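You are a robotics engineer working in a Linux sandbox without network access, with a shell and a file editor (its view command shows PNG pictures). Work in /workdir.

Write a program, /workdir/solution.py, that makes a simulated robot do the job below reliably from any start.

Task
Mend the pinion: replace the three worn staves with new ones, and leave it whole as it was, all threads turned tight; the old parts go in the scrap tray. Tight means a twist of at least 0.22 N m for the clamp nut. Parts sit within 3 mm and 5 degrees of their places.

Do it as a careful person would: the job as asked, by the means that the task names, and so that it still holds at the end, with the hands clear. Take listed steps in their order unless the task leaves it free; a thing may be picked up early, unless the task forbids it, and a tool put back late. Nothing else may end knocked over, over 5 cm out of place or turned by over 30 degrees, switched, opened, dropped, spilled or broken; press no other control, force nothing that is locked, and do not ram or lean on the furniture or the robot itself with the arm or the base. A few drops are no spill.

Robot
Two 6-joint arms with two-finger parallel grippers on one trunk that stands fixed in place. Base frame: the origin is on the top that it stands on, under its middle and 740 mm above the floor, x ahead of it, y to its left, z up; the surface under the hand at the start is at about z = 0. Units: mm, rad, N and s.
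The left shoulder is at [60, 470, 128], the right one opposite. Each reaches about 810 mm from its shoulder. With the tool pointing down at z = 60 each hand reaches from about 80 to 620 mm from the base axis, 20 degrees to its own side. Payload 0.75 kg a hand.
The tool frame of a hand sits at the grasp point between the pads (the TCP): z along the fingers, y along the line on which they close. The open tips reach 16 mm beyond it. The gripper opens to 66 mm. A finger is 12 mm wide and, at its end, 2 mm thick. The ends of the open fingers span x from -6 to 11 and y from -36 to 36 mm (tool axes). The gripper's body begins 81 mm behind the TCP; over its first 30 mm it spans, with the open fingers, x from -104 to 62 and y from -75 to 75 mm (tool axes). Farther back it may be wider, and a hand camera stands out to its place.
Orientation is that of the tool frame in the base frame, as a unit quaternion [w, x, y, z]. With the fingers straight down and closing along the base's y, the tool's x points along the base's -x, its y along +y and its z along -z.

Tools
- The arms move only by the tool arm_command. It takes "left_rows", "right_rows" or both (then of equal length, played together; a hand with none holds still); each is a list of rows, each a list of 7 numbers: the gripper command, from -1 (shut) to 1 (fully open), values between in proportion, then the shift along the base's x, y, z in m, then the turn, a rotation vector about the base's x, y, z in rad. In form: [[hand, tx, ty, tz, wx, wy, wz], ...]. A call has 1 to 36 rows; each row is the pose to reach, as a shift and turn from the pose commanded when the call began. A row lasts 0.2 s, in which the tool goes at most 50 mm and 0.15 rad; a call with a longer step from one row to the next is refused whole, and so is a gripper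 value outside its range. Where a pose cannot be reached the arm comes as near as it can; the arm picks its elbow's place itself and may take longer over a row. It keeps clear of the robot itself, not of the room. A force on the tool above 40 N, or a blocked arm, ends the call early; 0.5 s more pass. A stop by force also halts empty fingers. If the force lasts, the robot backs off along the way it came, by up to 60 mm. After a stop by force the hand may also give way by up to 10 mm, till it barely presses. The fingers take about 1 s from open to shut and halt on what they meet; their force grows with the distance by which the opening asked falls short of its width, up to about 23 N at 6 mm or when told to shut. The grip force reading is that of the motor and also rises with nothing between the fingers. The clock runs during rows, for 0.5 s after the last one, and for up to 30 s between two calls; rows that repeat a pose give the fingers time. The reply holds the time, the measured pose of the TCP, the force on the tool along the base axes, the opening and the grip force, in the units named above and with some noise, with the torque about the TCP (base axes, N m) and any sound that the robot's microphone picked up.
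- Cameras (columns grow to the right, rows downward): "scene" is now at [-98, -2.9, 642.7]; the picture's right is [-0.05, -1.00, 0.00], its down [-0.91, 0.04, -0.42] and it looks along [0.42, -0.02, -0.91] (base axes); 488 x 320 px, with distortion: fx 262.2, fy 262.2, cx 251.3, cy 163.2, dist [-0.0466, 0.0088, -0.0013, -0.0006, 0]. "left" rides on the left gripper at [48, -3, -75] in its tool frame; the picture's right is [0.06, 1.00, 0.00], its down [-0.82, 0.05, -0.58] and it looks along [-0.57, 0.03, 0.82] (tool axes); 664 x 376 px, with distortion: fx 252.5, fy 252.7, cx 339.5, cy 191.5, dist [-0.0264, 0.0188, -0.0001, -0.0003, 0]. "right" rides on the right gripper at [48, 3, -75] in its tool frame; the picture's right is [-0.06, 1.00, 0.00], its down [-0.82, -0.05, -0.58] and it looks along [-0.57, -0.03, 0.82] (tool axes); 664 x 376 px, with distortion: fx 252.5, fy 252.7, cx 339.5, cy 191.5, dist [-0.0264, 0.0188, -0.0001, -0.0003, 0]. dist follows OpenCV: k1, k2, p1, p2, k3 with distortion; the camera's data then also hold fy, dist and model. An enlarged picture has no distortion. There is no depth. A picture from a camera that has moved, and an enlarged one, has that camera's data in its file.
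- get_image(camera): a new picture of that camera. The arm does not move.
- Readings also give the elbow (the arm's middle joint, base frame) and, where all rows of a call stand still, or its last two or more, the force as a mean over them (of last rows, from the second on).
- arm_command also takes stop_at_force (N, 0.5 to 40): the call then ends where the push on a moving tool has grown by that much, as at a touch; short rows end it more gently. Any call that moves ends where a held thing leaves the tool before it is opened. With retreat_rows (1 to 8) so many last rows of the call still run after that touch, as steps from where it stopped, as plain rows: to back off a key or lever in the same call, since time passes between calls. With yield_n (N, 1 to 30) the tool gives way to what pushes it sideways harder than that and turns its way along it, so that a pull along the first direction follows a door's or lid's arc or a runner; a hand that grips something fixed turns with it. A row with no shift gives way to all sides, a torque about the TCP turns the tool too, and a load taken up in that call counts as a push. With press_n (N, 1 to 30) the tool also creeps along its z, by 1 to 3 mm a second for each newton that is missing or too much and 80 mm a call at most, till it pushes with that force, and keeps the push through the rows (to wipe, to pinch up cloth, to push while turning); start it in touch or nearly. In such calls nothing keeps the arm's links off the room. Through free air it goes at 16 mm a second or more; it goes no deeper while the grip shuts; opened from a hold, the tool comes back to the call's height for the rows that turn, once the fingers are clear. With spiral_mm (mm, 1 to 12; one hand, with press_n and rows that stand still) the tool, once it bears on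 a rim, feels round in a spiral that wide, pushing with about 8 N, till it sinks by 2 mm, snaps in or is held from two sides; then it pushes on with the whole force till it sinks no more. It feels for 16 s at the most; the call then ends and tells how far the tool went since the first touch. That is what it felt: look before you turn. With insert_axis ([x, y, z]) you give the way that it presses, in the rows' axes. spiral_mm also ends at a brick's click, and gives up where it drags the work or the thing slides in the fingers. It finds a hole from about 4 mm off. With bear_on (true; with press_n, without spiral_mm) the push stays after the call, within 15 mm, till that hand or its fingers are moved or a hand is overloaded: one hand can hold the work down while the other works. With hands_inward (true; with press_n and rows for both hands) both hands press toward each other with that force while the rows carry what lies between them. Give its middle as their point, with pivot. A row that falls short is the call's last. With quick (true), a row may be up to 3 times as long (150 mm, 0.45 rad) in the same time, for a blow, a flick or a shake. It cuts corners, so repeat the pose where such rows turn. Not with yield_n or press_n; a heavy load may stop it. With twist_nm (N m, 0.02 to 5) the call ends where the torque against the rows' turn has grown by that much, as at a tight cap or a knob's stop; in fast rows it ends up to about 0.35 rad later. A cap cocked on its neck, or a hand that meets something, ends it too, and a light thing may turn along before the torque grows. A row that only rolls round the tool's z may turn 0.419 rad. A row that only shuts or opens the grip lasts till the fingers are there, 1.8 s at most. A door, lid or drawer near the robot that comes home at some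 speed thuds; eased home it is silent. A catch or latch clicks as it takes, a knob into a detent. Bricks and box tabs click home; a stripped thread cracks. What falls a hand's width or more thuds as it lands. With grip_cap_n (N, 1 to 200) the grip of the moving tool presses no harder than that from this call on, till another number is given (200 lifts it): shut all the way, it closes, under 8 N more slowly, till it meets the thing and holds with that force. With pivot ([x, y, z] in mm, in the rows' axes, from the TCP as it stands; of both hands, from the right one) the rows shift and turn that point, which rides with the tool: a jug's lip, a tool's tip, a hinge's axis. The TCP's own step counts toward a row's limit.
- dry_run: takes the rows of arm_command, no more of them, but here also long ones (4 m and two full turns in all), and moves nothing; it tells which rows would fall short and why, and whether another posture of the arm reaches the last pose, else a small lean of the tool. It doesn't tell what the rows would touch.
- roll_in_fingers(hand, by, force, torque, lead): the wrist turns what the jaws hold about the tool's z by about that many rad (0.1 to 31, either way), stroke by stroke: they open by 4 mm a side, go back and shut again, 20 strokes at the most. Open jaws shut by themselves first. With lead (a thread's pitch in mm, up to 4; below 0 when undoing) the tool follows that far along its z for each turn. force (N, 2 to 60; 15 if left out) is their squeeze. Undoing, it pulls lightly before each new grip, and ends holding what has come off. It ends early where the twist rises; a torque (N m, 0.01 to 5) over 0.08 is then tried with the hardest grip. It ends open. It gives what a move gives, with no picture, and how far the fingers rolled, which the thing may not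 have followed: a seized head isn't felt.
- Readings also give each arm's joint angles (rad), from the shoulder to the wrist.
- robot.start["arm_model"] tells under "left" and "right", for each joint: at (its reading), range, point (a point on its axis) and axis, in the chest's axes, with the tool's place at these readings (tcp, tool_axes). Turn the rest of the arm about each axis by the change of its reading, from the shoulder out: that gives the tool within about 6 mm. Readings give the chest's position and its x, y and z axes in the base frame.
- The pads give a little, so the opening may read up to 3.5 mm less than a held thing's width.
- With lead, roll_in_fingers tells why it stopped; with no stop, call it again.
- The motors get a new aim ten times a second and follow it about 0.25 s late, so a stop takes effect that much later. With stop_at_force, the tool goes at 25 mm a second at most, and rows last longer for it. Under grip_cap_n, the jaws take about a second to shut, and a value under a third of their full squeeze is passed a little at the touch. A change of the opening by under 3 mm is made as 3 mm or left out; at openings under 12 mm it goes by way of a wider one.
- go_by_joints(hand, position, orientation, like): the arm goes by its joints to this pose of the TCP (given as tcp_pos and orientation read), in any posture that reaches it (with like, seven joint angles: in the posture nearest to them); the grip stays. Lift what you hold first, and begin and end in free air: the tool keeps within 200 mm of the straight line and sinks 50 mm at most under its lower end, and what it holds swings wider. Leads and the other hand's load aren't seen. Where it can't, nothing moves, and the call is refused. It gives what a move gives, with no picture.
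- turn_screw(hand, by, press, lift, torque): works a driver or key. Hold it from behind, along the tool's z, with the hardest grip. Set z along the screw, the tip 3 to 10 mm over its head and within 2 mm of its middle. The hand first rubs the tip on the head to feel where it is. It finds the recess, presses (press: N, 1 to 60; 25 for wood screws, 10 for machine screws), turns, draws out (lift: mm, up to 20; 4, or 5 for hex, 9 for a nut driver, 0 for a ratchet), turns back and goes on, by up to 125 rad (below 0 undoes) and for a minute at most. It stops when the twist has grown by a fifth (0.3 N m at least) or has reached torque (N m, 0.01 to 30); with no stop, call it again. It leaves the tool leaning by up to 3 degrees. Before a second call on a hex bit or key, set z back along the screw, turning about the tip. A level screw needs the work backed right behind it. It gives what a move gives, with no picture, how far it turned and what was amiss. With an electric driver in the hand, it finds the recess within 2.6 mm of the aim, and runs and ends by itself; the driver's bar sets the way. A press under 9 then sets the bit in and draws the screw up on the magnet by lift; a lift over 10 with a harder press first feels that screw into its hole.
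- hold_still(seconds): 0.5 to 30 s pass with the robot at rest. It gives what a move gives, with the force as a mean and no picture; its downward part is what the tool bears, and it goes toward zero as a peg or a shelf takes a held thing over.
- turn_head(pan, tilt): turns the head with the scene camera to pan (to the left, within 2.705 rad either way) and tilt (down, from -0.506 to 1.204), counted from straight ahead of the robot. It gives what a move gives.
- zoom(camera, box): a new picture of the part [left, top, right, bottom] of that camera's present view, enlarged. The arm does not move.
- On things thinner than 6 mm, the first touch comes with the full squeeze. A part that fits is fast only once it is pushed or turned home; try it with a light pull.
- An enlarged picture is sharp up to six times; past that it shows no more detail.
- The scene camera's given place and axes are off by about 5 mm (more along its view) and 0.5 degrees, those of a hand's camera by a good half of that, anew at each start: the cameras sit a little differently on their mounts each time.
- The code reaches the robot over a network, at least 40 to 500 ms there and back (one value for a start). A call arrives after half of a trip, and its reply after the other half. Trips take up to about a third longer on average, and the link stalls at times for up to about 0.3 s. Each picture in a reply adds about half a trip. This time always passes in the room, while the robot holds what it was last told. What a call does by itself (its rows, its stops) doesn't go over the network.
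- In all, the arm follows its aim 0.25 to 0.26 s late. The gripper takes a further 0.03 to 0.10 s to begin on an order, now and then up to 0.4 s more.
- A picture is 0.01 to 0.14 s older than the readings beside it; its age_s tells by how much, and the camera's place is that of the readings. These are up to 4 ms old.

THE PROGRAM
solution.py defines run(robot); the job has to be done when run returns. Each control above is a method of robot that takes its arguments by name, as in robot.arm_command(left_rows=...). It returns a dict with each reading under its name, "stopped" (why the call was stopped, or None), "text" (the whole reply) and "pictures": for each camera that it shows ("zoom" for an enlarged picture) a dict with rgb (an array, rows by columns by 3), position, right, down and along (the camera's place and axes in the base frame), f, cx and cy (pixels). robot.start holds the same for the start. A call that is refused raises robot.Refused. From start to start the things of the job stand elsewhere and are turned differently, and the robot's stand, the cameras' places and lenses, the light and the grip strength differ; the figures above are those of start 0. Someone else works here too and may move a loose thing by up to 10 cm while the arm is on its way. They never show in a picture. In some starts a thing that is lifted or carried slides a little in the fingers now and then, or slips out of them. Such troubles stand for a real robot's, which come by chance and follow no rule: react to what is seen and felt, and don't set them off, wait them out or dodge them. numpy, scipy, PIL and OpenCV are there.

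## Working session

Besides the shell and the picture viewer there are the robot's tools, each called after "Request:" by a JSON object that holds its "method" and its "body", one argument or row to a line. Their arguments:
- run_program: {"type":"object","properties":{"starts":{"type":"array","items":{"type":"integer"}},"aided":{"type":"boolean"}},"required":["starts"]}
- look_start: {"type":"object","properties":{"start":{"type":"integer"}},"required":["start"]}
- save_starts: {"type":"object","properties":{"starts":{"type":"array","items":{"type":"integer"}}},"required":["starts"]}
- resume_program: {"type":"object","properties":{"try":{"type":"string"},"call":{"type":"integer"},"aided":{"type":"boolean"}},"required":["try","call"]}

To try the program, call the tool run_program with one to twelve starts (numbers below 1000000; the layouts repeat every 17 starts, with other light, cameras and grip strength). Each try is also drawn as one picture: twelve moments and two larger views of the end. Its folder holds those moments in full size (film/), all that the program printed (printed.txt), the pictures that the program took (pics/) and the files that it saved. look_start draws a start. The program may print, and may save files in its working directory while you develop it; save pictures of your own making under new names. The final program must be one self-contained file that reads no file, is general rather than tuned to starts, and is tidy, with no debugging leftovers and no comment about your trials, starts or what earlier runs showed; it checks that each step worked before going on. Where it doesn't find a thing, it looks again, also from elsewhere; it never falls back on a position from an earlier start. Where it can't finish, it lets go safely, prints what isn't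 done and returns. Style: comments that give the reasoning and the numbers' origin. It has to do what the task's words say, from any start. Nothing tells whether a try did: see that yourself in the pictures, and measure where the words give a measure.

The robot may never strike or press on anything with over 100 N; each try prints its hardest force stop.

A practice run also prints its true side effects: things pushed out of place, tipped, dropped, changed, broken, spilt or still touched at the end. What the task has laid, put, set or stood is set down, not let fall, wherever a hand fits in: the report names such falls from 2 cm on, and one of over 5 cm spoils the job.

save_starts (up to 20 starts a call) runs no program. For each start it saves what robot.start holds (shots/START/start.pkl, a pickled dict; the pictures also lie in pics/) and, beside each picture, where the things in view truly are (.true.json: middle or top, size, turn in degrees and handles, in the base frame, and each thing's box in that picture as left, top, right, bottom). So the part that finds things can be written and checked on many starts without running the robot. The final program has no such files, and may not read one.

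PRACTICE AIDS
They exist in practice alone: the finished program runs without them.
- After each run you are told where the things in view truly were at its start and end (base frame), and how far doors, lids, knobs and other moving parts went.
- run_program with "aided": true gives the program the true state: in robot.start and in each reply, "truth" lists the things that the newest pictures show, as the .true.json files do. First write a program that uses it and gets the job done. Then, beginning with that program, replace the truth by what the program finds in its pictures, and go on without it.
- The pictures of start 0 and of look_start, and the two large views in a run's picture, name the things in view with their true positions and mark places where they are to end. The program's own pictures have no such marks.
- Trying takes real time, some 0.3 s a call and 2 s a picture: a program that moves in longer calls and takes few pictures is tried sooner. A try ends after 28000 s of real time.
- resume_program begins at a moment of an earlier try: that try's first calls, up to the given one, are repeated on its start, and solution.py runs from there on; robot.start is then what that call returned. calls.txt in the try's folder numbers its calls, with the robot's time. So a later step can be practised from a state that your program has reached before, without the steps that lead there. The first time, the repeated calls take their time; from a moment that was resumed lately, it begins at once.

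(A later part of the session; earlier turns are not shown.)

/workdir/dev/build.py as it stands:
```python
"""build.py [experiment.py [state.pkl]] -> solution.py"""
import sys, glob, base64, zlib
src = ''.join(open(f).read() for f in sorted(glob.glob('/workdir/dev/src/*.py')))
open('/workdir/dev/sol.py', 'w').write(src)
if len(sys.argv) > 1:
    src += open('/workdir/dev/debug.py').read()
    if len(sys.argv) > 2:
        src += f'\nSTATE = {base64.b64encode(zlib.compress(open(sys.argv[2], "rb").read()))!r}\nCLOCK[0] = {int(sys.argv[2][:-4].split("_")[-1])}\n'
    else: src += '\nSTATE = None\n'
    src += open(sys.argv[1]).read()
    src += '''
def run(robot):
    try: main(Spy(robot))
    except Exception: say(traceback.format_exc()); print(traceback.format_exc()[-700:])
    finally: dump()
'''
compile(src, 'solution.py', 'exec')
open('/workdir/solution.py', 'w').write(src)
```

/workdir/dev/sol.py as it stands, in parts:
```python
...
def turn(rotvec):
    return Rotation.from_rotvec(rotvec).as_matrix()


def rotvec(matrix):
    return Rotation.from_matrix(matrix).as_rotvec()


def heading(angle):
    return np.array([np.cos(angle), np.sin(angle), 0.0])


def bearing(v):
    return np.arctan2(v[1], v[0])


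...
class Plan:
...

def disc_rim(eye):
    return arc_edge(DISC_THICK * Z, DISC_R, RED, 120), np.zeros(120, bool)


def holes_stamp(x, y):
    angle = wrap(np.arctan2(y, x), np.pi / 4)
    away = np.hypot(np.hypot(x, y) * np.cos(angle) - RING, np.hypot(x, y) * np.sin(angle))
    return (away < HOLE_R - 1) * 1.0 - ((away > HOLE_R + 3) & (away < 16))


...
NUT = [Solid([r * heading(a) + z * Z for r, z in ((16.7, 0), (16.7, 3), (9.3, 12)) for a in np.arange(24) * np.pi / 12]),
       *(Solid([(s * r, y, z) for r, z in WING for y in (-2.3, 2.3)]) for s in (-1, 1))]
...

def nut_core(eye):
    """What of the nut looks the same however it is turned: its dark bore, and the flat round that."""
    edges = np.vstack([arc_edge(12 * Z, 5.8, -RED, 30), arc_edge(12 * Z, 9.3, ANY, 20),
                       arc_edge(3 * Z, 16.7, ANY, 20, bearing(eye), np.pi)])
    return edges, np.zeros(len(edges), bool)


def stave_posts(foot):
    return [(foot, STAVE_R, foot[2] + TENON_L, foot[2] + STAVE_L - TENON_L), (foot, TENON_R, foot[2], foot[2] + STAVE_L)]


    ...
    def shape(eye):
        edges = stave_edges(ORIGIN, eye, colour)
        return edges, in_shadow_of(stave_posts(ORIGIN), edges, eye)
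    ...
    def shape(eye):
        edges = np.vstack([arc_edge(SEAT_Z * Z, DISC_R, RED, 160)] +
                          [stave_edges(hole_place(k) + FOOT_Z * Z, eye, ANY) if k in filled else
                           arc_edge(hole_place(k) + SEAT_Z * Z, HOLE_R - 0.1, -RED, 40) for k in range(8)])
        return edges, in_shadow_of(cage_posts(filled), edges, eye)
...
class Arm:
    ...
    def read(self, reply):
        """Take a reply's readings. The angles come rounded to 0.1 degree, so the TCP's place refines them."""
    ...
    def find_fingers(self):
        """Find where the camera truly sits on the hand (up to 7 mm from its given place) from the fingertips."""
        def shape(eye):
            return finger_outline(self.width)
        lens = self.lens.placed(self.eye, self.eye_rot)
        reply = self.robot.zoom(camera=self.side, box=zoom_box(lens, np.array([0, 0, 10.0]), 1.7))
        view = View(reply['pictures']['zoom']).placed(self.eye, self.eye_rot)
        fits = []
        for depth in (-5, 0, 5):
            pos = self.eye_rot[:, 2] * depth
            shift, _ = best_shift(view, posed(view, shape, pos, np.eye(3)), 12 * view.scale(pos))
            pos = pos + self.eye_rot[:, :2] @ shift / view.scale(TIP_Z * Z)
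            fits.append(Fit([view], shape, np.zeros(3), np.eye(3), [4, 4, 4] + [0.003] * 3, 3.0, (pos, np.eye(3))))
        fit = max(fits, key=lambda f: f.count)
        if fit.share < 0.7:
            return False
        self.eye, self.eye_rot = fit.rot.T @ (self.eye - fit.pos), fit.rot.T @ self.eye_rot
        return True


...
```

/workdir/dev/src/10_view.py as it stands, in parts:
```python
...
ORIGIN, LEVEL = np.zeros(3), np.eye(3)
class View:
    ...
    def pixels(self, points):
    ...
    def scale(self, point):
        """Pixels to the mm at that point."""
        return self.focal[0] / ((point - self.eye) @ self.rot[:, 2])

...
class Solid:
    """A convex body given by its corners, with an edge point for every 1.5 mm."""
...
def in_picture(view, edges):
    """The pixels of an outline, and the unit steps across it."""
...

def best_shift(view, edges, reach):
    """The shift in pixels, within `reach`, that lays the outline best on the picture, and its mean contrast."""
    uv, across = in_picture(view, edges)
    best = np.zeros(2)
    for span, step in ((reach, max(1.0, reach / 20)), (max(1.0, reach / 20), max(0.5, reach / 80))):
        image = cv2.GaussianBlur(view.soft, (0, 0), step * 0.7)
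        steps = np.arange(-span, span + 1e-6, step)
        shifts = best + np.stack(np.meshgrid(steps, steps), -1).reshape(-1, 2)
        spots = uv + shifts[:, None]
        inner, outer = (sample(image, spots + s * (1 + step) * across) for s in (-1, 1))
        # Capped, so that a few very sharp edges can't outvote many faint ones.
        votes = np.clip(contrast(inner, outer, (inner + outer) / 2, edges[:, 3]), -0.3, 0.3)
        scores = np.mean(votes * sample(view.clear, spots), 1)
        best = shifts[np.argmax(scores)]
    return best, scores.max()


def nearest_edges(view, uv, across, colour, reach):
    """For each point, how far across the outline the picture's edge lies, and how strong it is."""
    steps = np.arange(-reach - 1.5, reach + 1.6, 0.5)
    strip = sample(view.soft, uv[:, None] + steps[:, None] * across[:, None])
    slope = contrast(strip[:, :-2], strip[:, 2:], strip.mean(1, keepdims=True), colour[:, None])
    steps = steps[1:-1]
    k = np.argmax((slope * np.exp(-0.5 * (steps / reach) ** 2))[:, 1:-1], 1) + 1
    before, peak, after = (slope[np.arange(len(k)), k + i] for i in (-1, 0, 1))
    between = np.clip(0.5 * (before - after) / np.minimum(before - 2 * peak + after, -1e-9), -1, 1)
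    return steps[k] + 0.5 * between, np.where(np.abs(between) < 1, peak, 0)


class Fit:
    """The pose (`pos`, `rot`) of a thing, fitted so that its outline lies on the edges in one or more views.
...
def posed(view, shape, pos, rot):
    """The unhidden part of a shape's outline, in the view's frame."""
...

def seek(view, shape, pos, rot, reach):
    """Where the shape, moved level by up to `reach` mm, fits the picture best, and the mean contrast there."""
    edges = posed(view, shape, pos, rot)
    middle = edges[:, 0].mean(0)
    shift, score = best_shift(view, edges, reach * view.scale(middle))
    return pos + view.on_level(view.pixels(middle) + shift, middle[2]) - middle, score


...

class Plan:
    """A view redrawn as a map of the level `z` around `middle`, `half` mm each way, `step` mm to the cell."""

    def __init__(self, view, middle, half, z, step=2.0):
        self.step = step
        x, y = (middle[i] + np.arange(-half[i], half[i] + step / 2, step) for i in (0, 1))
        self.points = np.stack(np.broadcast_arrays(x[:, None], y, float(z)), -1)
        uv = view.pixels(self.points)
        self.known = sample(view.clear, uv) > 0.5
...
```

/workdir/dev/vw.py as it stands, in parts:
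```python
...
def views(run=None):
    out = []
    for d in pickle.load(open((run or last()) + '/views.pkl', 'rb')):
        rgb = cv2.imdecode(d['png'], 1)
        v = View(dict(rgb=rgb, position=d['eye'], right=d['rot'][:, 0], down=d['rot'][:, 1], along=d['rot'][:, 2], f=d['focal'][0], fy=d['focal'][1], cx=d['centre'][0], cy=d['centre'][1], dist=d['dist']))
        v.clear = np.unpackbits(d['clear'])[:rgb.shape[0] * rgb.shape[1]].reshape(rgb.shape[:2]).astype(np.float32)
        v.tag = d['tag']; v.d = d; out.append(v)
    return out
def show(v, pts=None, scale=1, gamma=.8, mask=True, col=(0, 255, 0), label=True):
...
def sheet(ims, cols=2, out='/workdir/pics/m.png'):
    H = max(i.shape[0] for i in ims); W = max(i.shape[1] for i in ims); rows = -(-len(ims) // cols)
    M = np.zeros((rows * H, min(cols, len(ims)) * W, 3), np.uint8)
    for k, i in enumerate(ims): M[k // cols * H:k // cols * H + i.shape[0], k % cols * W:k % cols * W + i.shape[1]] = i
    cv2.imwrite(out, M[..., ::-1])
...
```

View /workdir/pics/m.png

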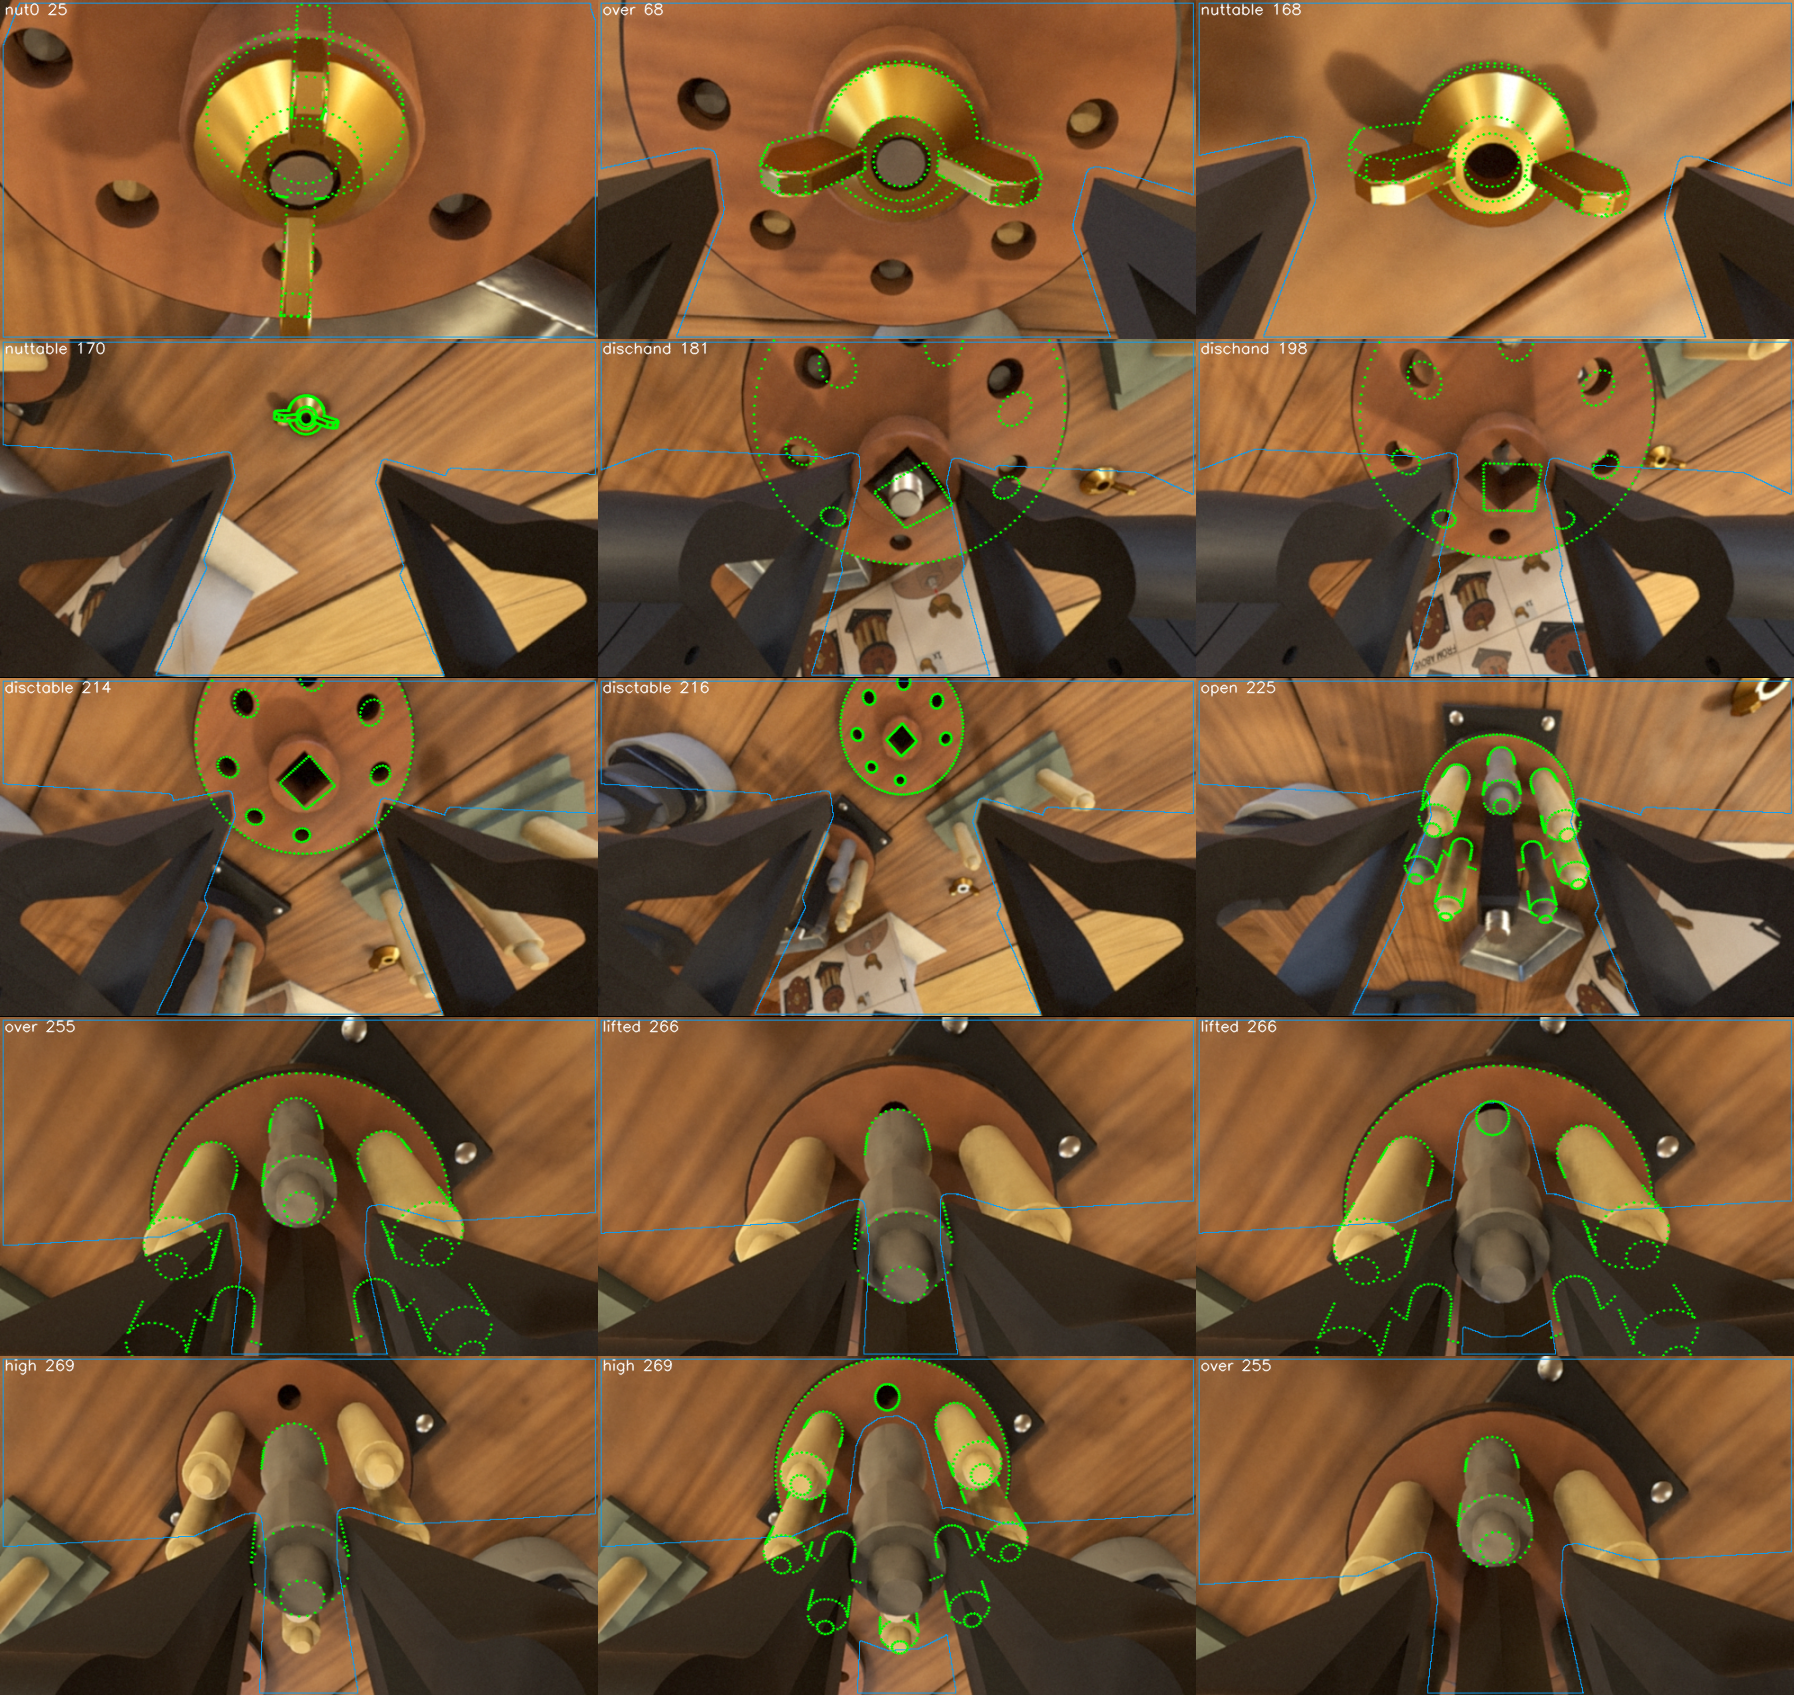

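```bash
cd /workdir && python3 - <<'EOF'
p = '/workdir/dev/src/10_view.py'
s = open(p).read()
a = s.index('def best_shift('); b = s.index('def nearest_edges(')
s = s[:a] + s[b:]
a = s.index('def seek('); b = s.index('class Plan:')
s = s[:a] + '''def edge_maps(view, colour, slack):
    """For 16 directions, how well an edge across which `colour` fades that way shows within `slack` pixels."""
    logs = np.log(view.soft)
    by_u, by_v = (cv2.Sobel(logs, -1, *order, scale=-1 / 4) for order in ((1, 0), (0, 1)))
    if colour.any():
        by_u, by_v = by_u @ colour.astype(np.float32), by_v @ colour.astype(np.float32)
    slopes = [np.float32(np.cos(a)) * by_u + np.float32(np.sin(a)) * by_v for a in np.arange(16) * np.pi / 8]
    if not colour.any():
        slopes = [np.sqrt(np.mean(slope ** 2, 2)) for slope in slopes[:8]] * 2
    spot = cv2.getStructuringElement(cv2.MORPH_ELLIPSE, (2 * int(slack) + 1,) * 2)
    # Capped, so that a few very sharp edges can't outvote many faint ones.
    maps = [np.clip(slopes[i] - 1.5 * np.abs(slopes[i - 4]), 0, 0.12) * view.clear for i in range(16)]
    return np.array([cv2.GaussianBlur(cv2.dilate(m, spot), (0, 0), slack / 2) for m in maps])


def locate(view, shape, pos, rot, doubt, reach, angles=(0.0,), across=(X, Y)):
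    """The best Fit of a shape that lies within `reach` mm of `pos`, turned about the vertical by one of `angles`."""
    step = max(1.5, reach / 16)
    steps = np.arange(-int(reach / step), int(reach / step) + 1) * step
    shifts = steps[:, None, None] * across[0] + steps[:, None] * across[1]
    maps, scores = {}, []
    for angle in angles:
        edges = posed(view, shape, pos, turn(angle * Z) @ rot)
        edges = edges[::1 + len(edges) // 150]
        way = np.round(bearing(in_picture(view, edges)[1].T) * 8 / np.pi).astype(int) % 16
        uv = np.clip(view.pixels(edges[:, 0] + shifts[:, :, None]) + 0.5, 0, np.array(view.clear.shape[::-1]) - 1)
        uv, score = uv.astype(int), 0
        for colour in set(map(tuple, edges[:, 3])):
            if colour not in maps:
                maps[colour] = edge_maps(view, np.array(colour), max(1.0, 0.7 * step * view.scale(pos)))
            own = np.all(edges[:, 3] == colour, 1)
            score = score + maps[colour][way[own], uv[:, :, own, 1], uv[:, :, own, 0]].sum(2) / len(edges)
        scores.append(score)
    scores = np.array(scores)
    peaks = sorted(map(tuple, np.argwhere(scores == ndimage.maximum_filter(scores, 3))), key=lambda p: -scores[p])
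    return max((Fit([view], shape, pos + shifts[i, j], turn(angles[k] * Z) @ rot, doubt, 1.5 * step)
                for k, i, j in peaks[:6]), key=lambda fit: fit.count)


''' + s[b:]
open(p, 'w').write(s)
p = '/workdir/dev/src/30_arm.py'
s = open(p).read()
a = s.index('        fits = []\n'); b = s.index("        if fit.share < 0.7:")
s = s[:a] + '''        fit = max((locate(view, shape, self.eye_rot[:, 2] * depth, LEVEL, [4, 4, 4] + [0.003] * 3, 12,
                          across=self.eye_rot.T) for depth in (-5, 0, 5)), key=lambda fit: fit.count)
''' + s[b:]
open(p, 'w').write(s)
p = '/workdir/dev/src/20_parts.py'
s = open(p).read()
a = s.index('def disc_rim('); b = s.index('def holes_stamp(')
s = s[:a] + s[b:]
a = s.index('def nut_core('); b = s.index('def stave_posts(')
s = s[:a] + s[b:]
open(p, 'w').write(s)
EOF
python3 dev/build.py; cd dev
cat > t3.py <<'EOF'
from vw import *
import sol
C = np.array([195, 40, 0.])
V = {}
for r in ('010', '011', '017'): V.update({r + v.tag + str(v.d['call']): v for v in views(f'/workdir/runs/{r}_start0')})
cases = (('010nut025', C + 152 * Z, 90), ('011over68', C + 152 * Z, 90), ('011down75', C + 152 * Z, 90), ('017nuttable168', np.array([398, 149, 0.]), 46), ('010nut129', C + 152 * Z, 90), ('010nut236', C + 152 * Z, 90))
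def build(p):
    rb, zb, rt, zt, th, r0, z0, r1, zw, r2, r3, z3, z4, r5, z5 = p
    W = [(r0, z0), (r1, zw), (r2, zw), (r3, z3), (r3, z4), (r5, z5), (r0, z5)]
    sol.NUT[:] = [Solid([r * heading(a) + z * Z for r, z in ((rb, 0), (rb, zb), (rt, zt)) for a in np.arange(24) * np.pi / 12]), *(Solid([(s * r, y, z) for r, z in W for y in (-th, th)]) for s in (-1, 1))]
p = np.array([18, 3, 9.5, 12, 2.3, 7.5, 12.5, 18, 25, 23, 27, 21.5, 12, 17, 3.])
poses = [(ref, turn(np.radians(y) * Z)) for k, ref, y in cases]
def score(p, refit=False):
    build(p); tot = 0
    for i, (k, ref, y) in enumerate(cases):
        v = V[k]
        if refit:
            f = locate(v, nut_shape, poses[i][0], poses[i][1], [3, 3, 1.5, .01, .01, .03], 4); poses[i] = f.pos, f.rot; print(k, f.pos - ref, np.degrees(rotvec(f.rot)), f'{f.share:.2f}')
        e = posed(v, nut_shape, *poses[i]); uv, ac = in_picture(v, e); o, s = nearest_edges(v, uv, ac, e[:, 3], 5)
        tot += np.mean(np.minimum(s, .15) * np.exp(-.5 * (o / 1.8) ** 2))
    return tot
for it in range(4):
    best = score(p, True)
    for i in range(len(p)):
        if i in (3,): continue
        for d in (.6, -.6, .25, -.25):
            q = p.copy(); q[i] += d; s = score(q)
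            if s > best: best, p = s, q
    print(best, p)
build(p)
sheet([show(V[k], posed(V[k], nut_shape, *poses[i]), .9) for i, (k, _, _) in enumerate(cases)], 3)
EOF
python3 t3.py | tail -8
```

```text
0.5834251645435586 [18.    3.    9.85 12.    2.3   8.35 11.65 17.15 24.75 23.5  26.75 21.5  12.35 16.4   3.  ]
010nut025 [ 0.26 -0.42 -0.58] [-0.32  0.94 90.16] 0.57
011over68 [ 0.35 -0.82 -0.66] [ 1.44  0.99 89.75] 0.60
011down75 [ 0.53 -0.42 -0.82] [ 1.6   0.61 89.52] 0.62
017nuttable168 [1.91 0.59 0.24] [-1.15 -0.89 46.42] 0.62
010nut129 [-0.34 -1.93 -0.72] [-1.55 -0.19 90.77] 0.58
010nut236 [-0.61  3.16 -1.1 ] [ 1.26 -0.59 92.28] 0.44
0.5837234377157332 [18.    3.    9.85 12.    2.3   8.35 11.65 17.15 24.75 23.5  26.75 21.5  12.35 16.4   3.  ]
```

View /workdir/pics/m.png

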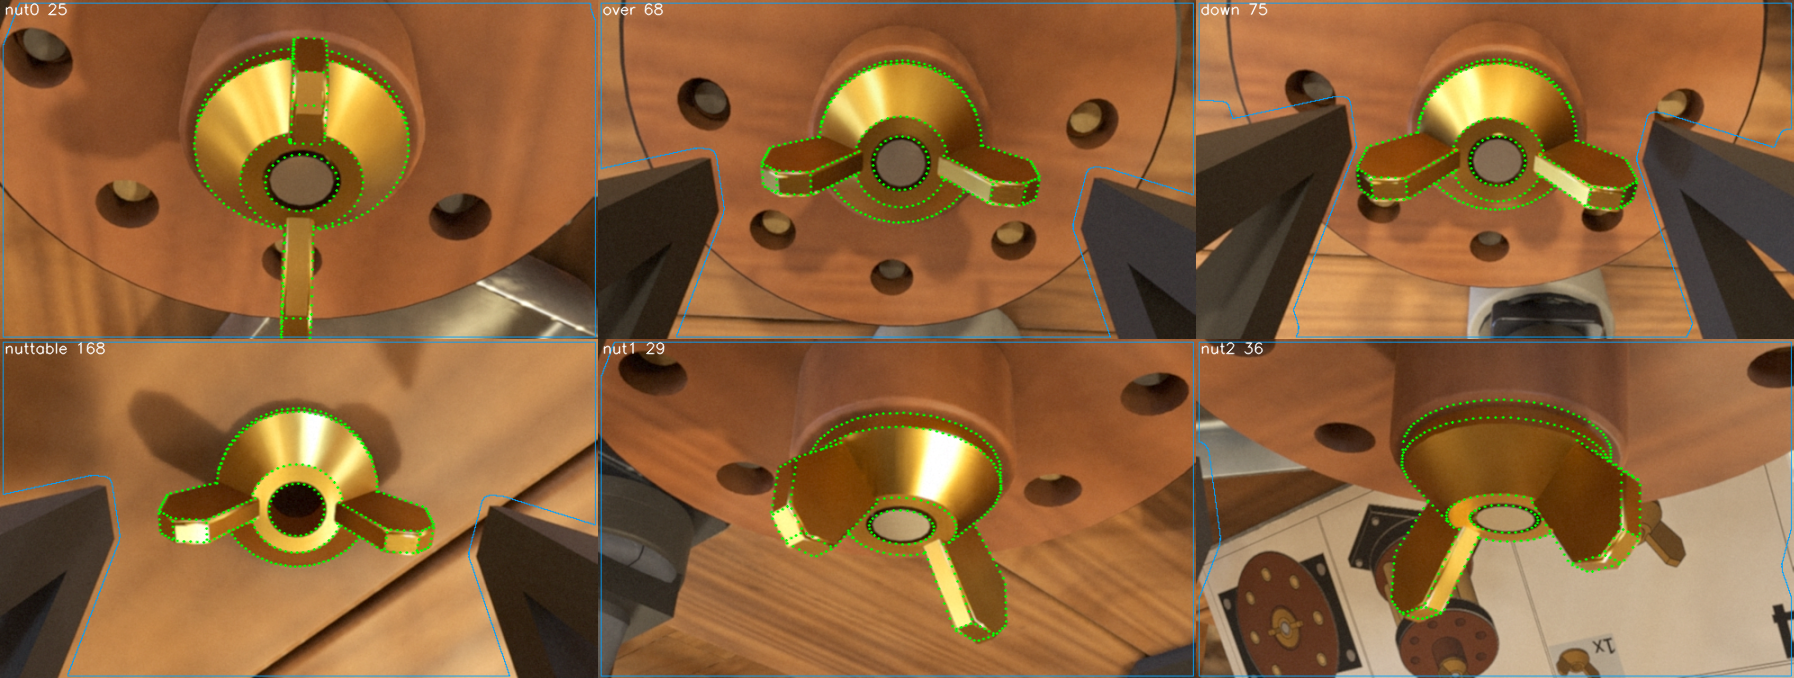

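```bash
cd /workdir; ls; ls dev dev/src; wc -l dev/src/*.py dev/*.py
```

```text
dev
mont.py
pics
runs
shots
solution.py
start0
dev:
a1.py
a2.py
a3.py
a4.py
a5.py
a6.py
a7.py
build.py
debug.py
e1.py
e2.py
e3.py
e4.py
e5.py
lib0.py
lib1.py
m1.py
poses.pkl
sol.py
src
t1.py
t2.py
t3.py
vis0.py
vw.py
x1.py
x2.py
x3.py
x4.py
x5.py
x6.py
x7.py
x8.py

dev/src:
00_head.py
10_view.py
20_parts.py
30_arm.py
35_calib.py
    65 dev/src/00_head.py
   316 dev/src/10_view.py
    95 dev/src/20_parts.py
   257 dev/src/30_arm.py
    25 dev/src/35_calib.py
    16 dev/a1.py
     8 dev/a2.py
    30 dev/a3.py
    25 dev/a4.py
    18 dev/a5.py
    36 dev/a6.py
    19 dev/a7.py
    18 dev/build.py
    46 dev/debug.py
    25 dev/e1.py
    27 dev/e2.py
    18 dev/e3.py
    27 dev/e4.py
    22 dev/e5.py
    38 dev/lib0.py
    60 dev/lib1.py
    21 dev/m1.py
   758 dev/sol.py
    22 dev/t1.py
    23 dev/t2.py
    31 dev/t3.py
    86 dev/vis0.py
    34 dev/vw.py
    35 dev/x1.py
    31 dev/x2.py
    29 dev/x3.py
    35 dev/x4.py
    24 dev/x5.py
    22 dev/x6.py
    42 dev/x7.py
    40 dev/x8.py
  2424 total
```

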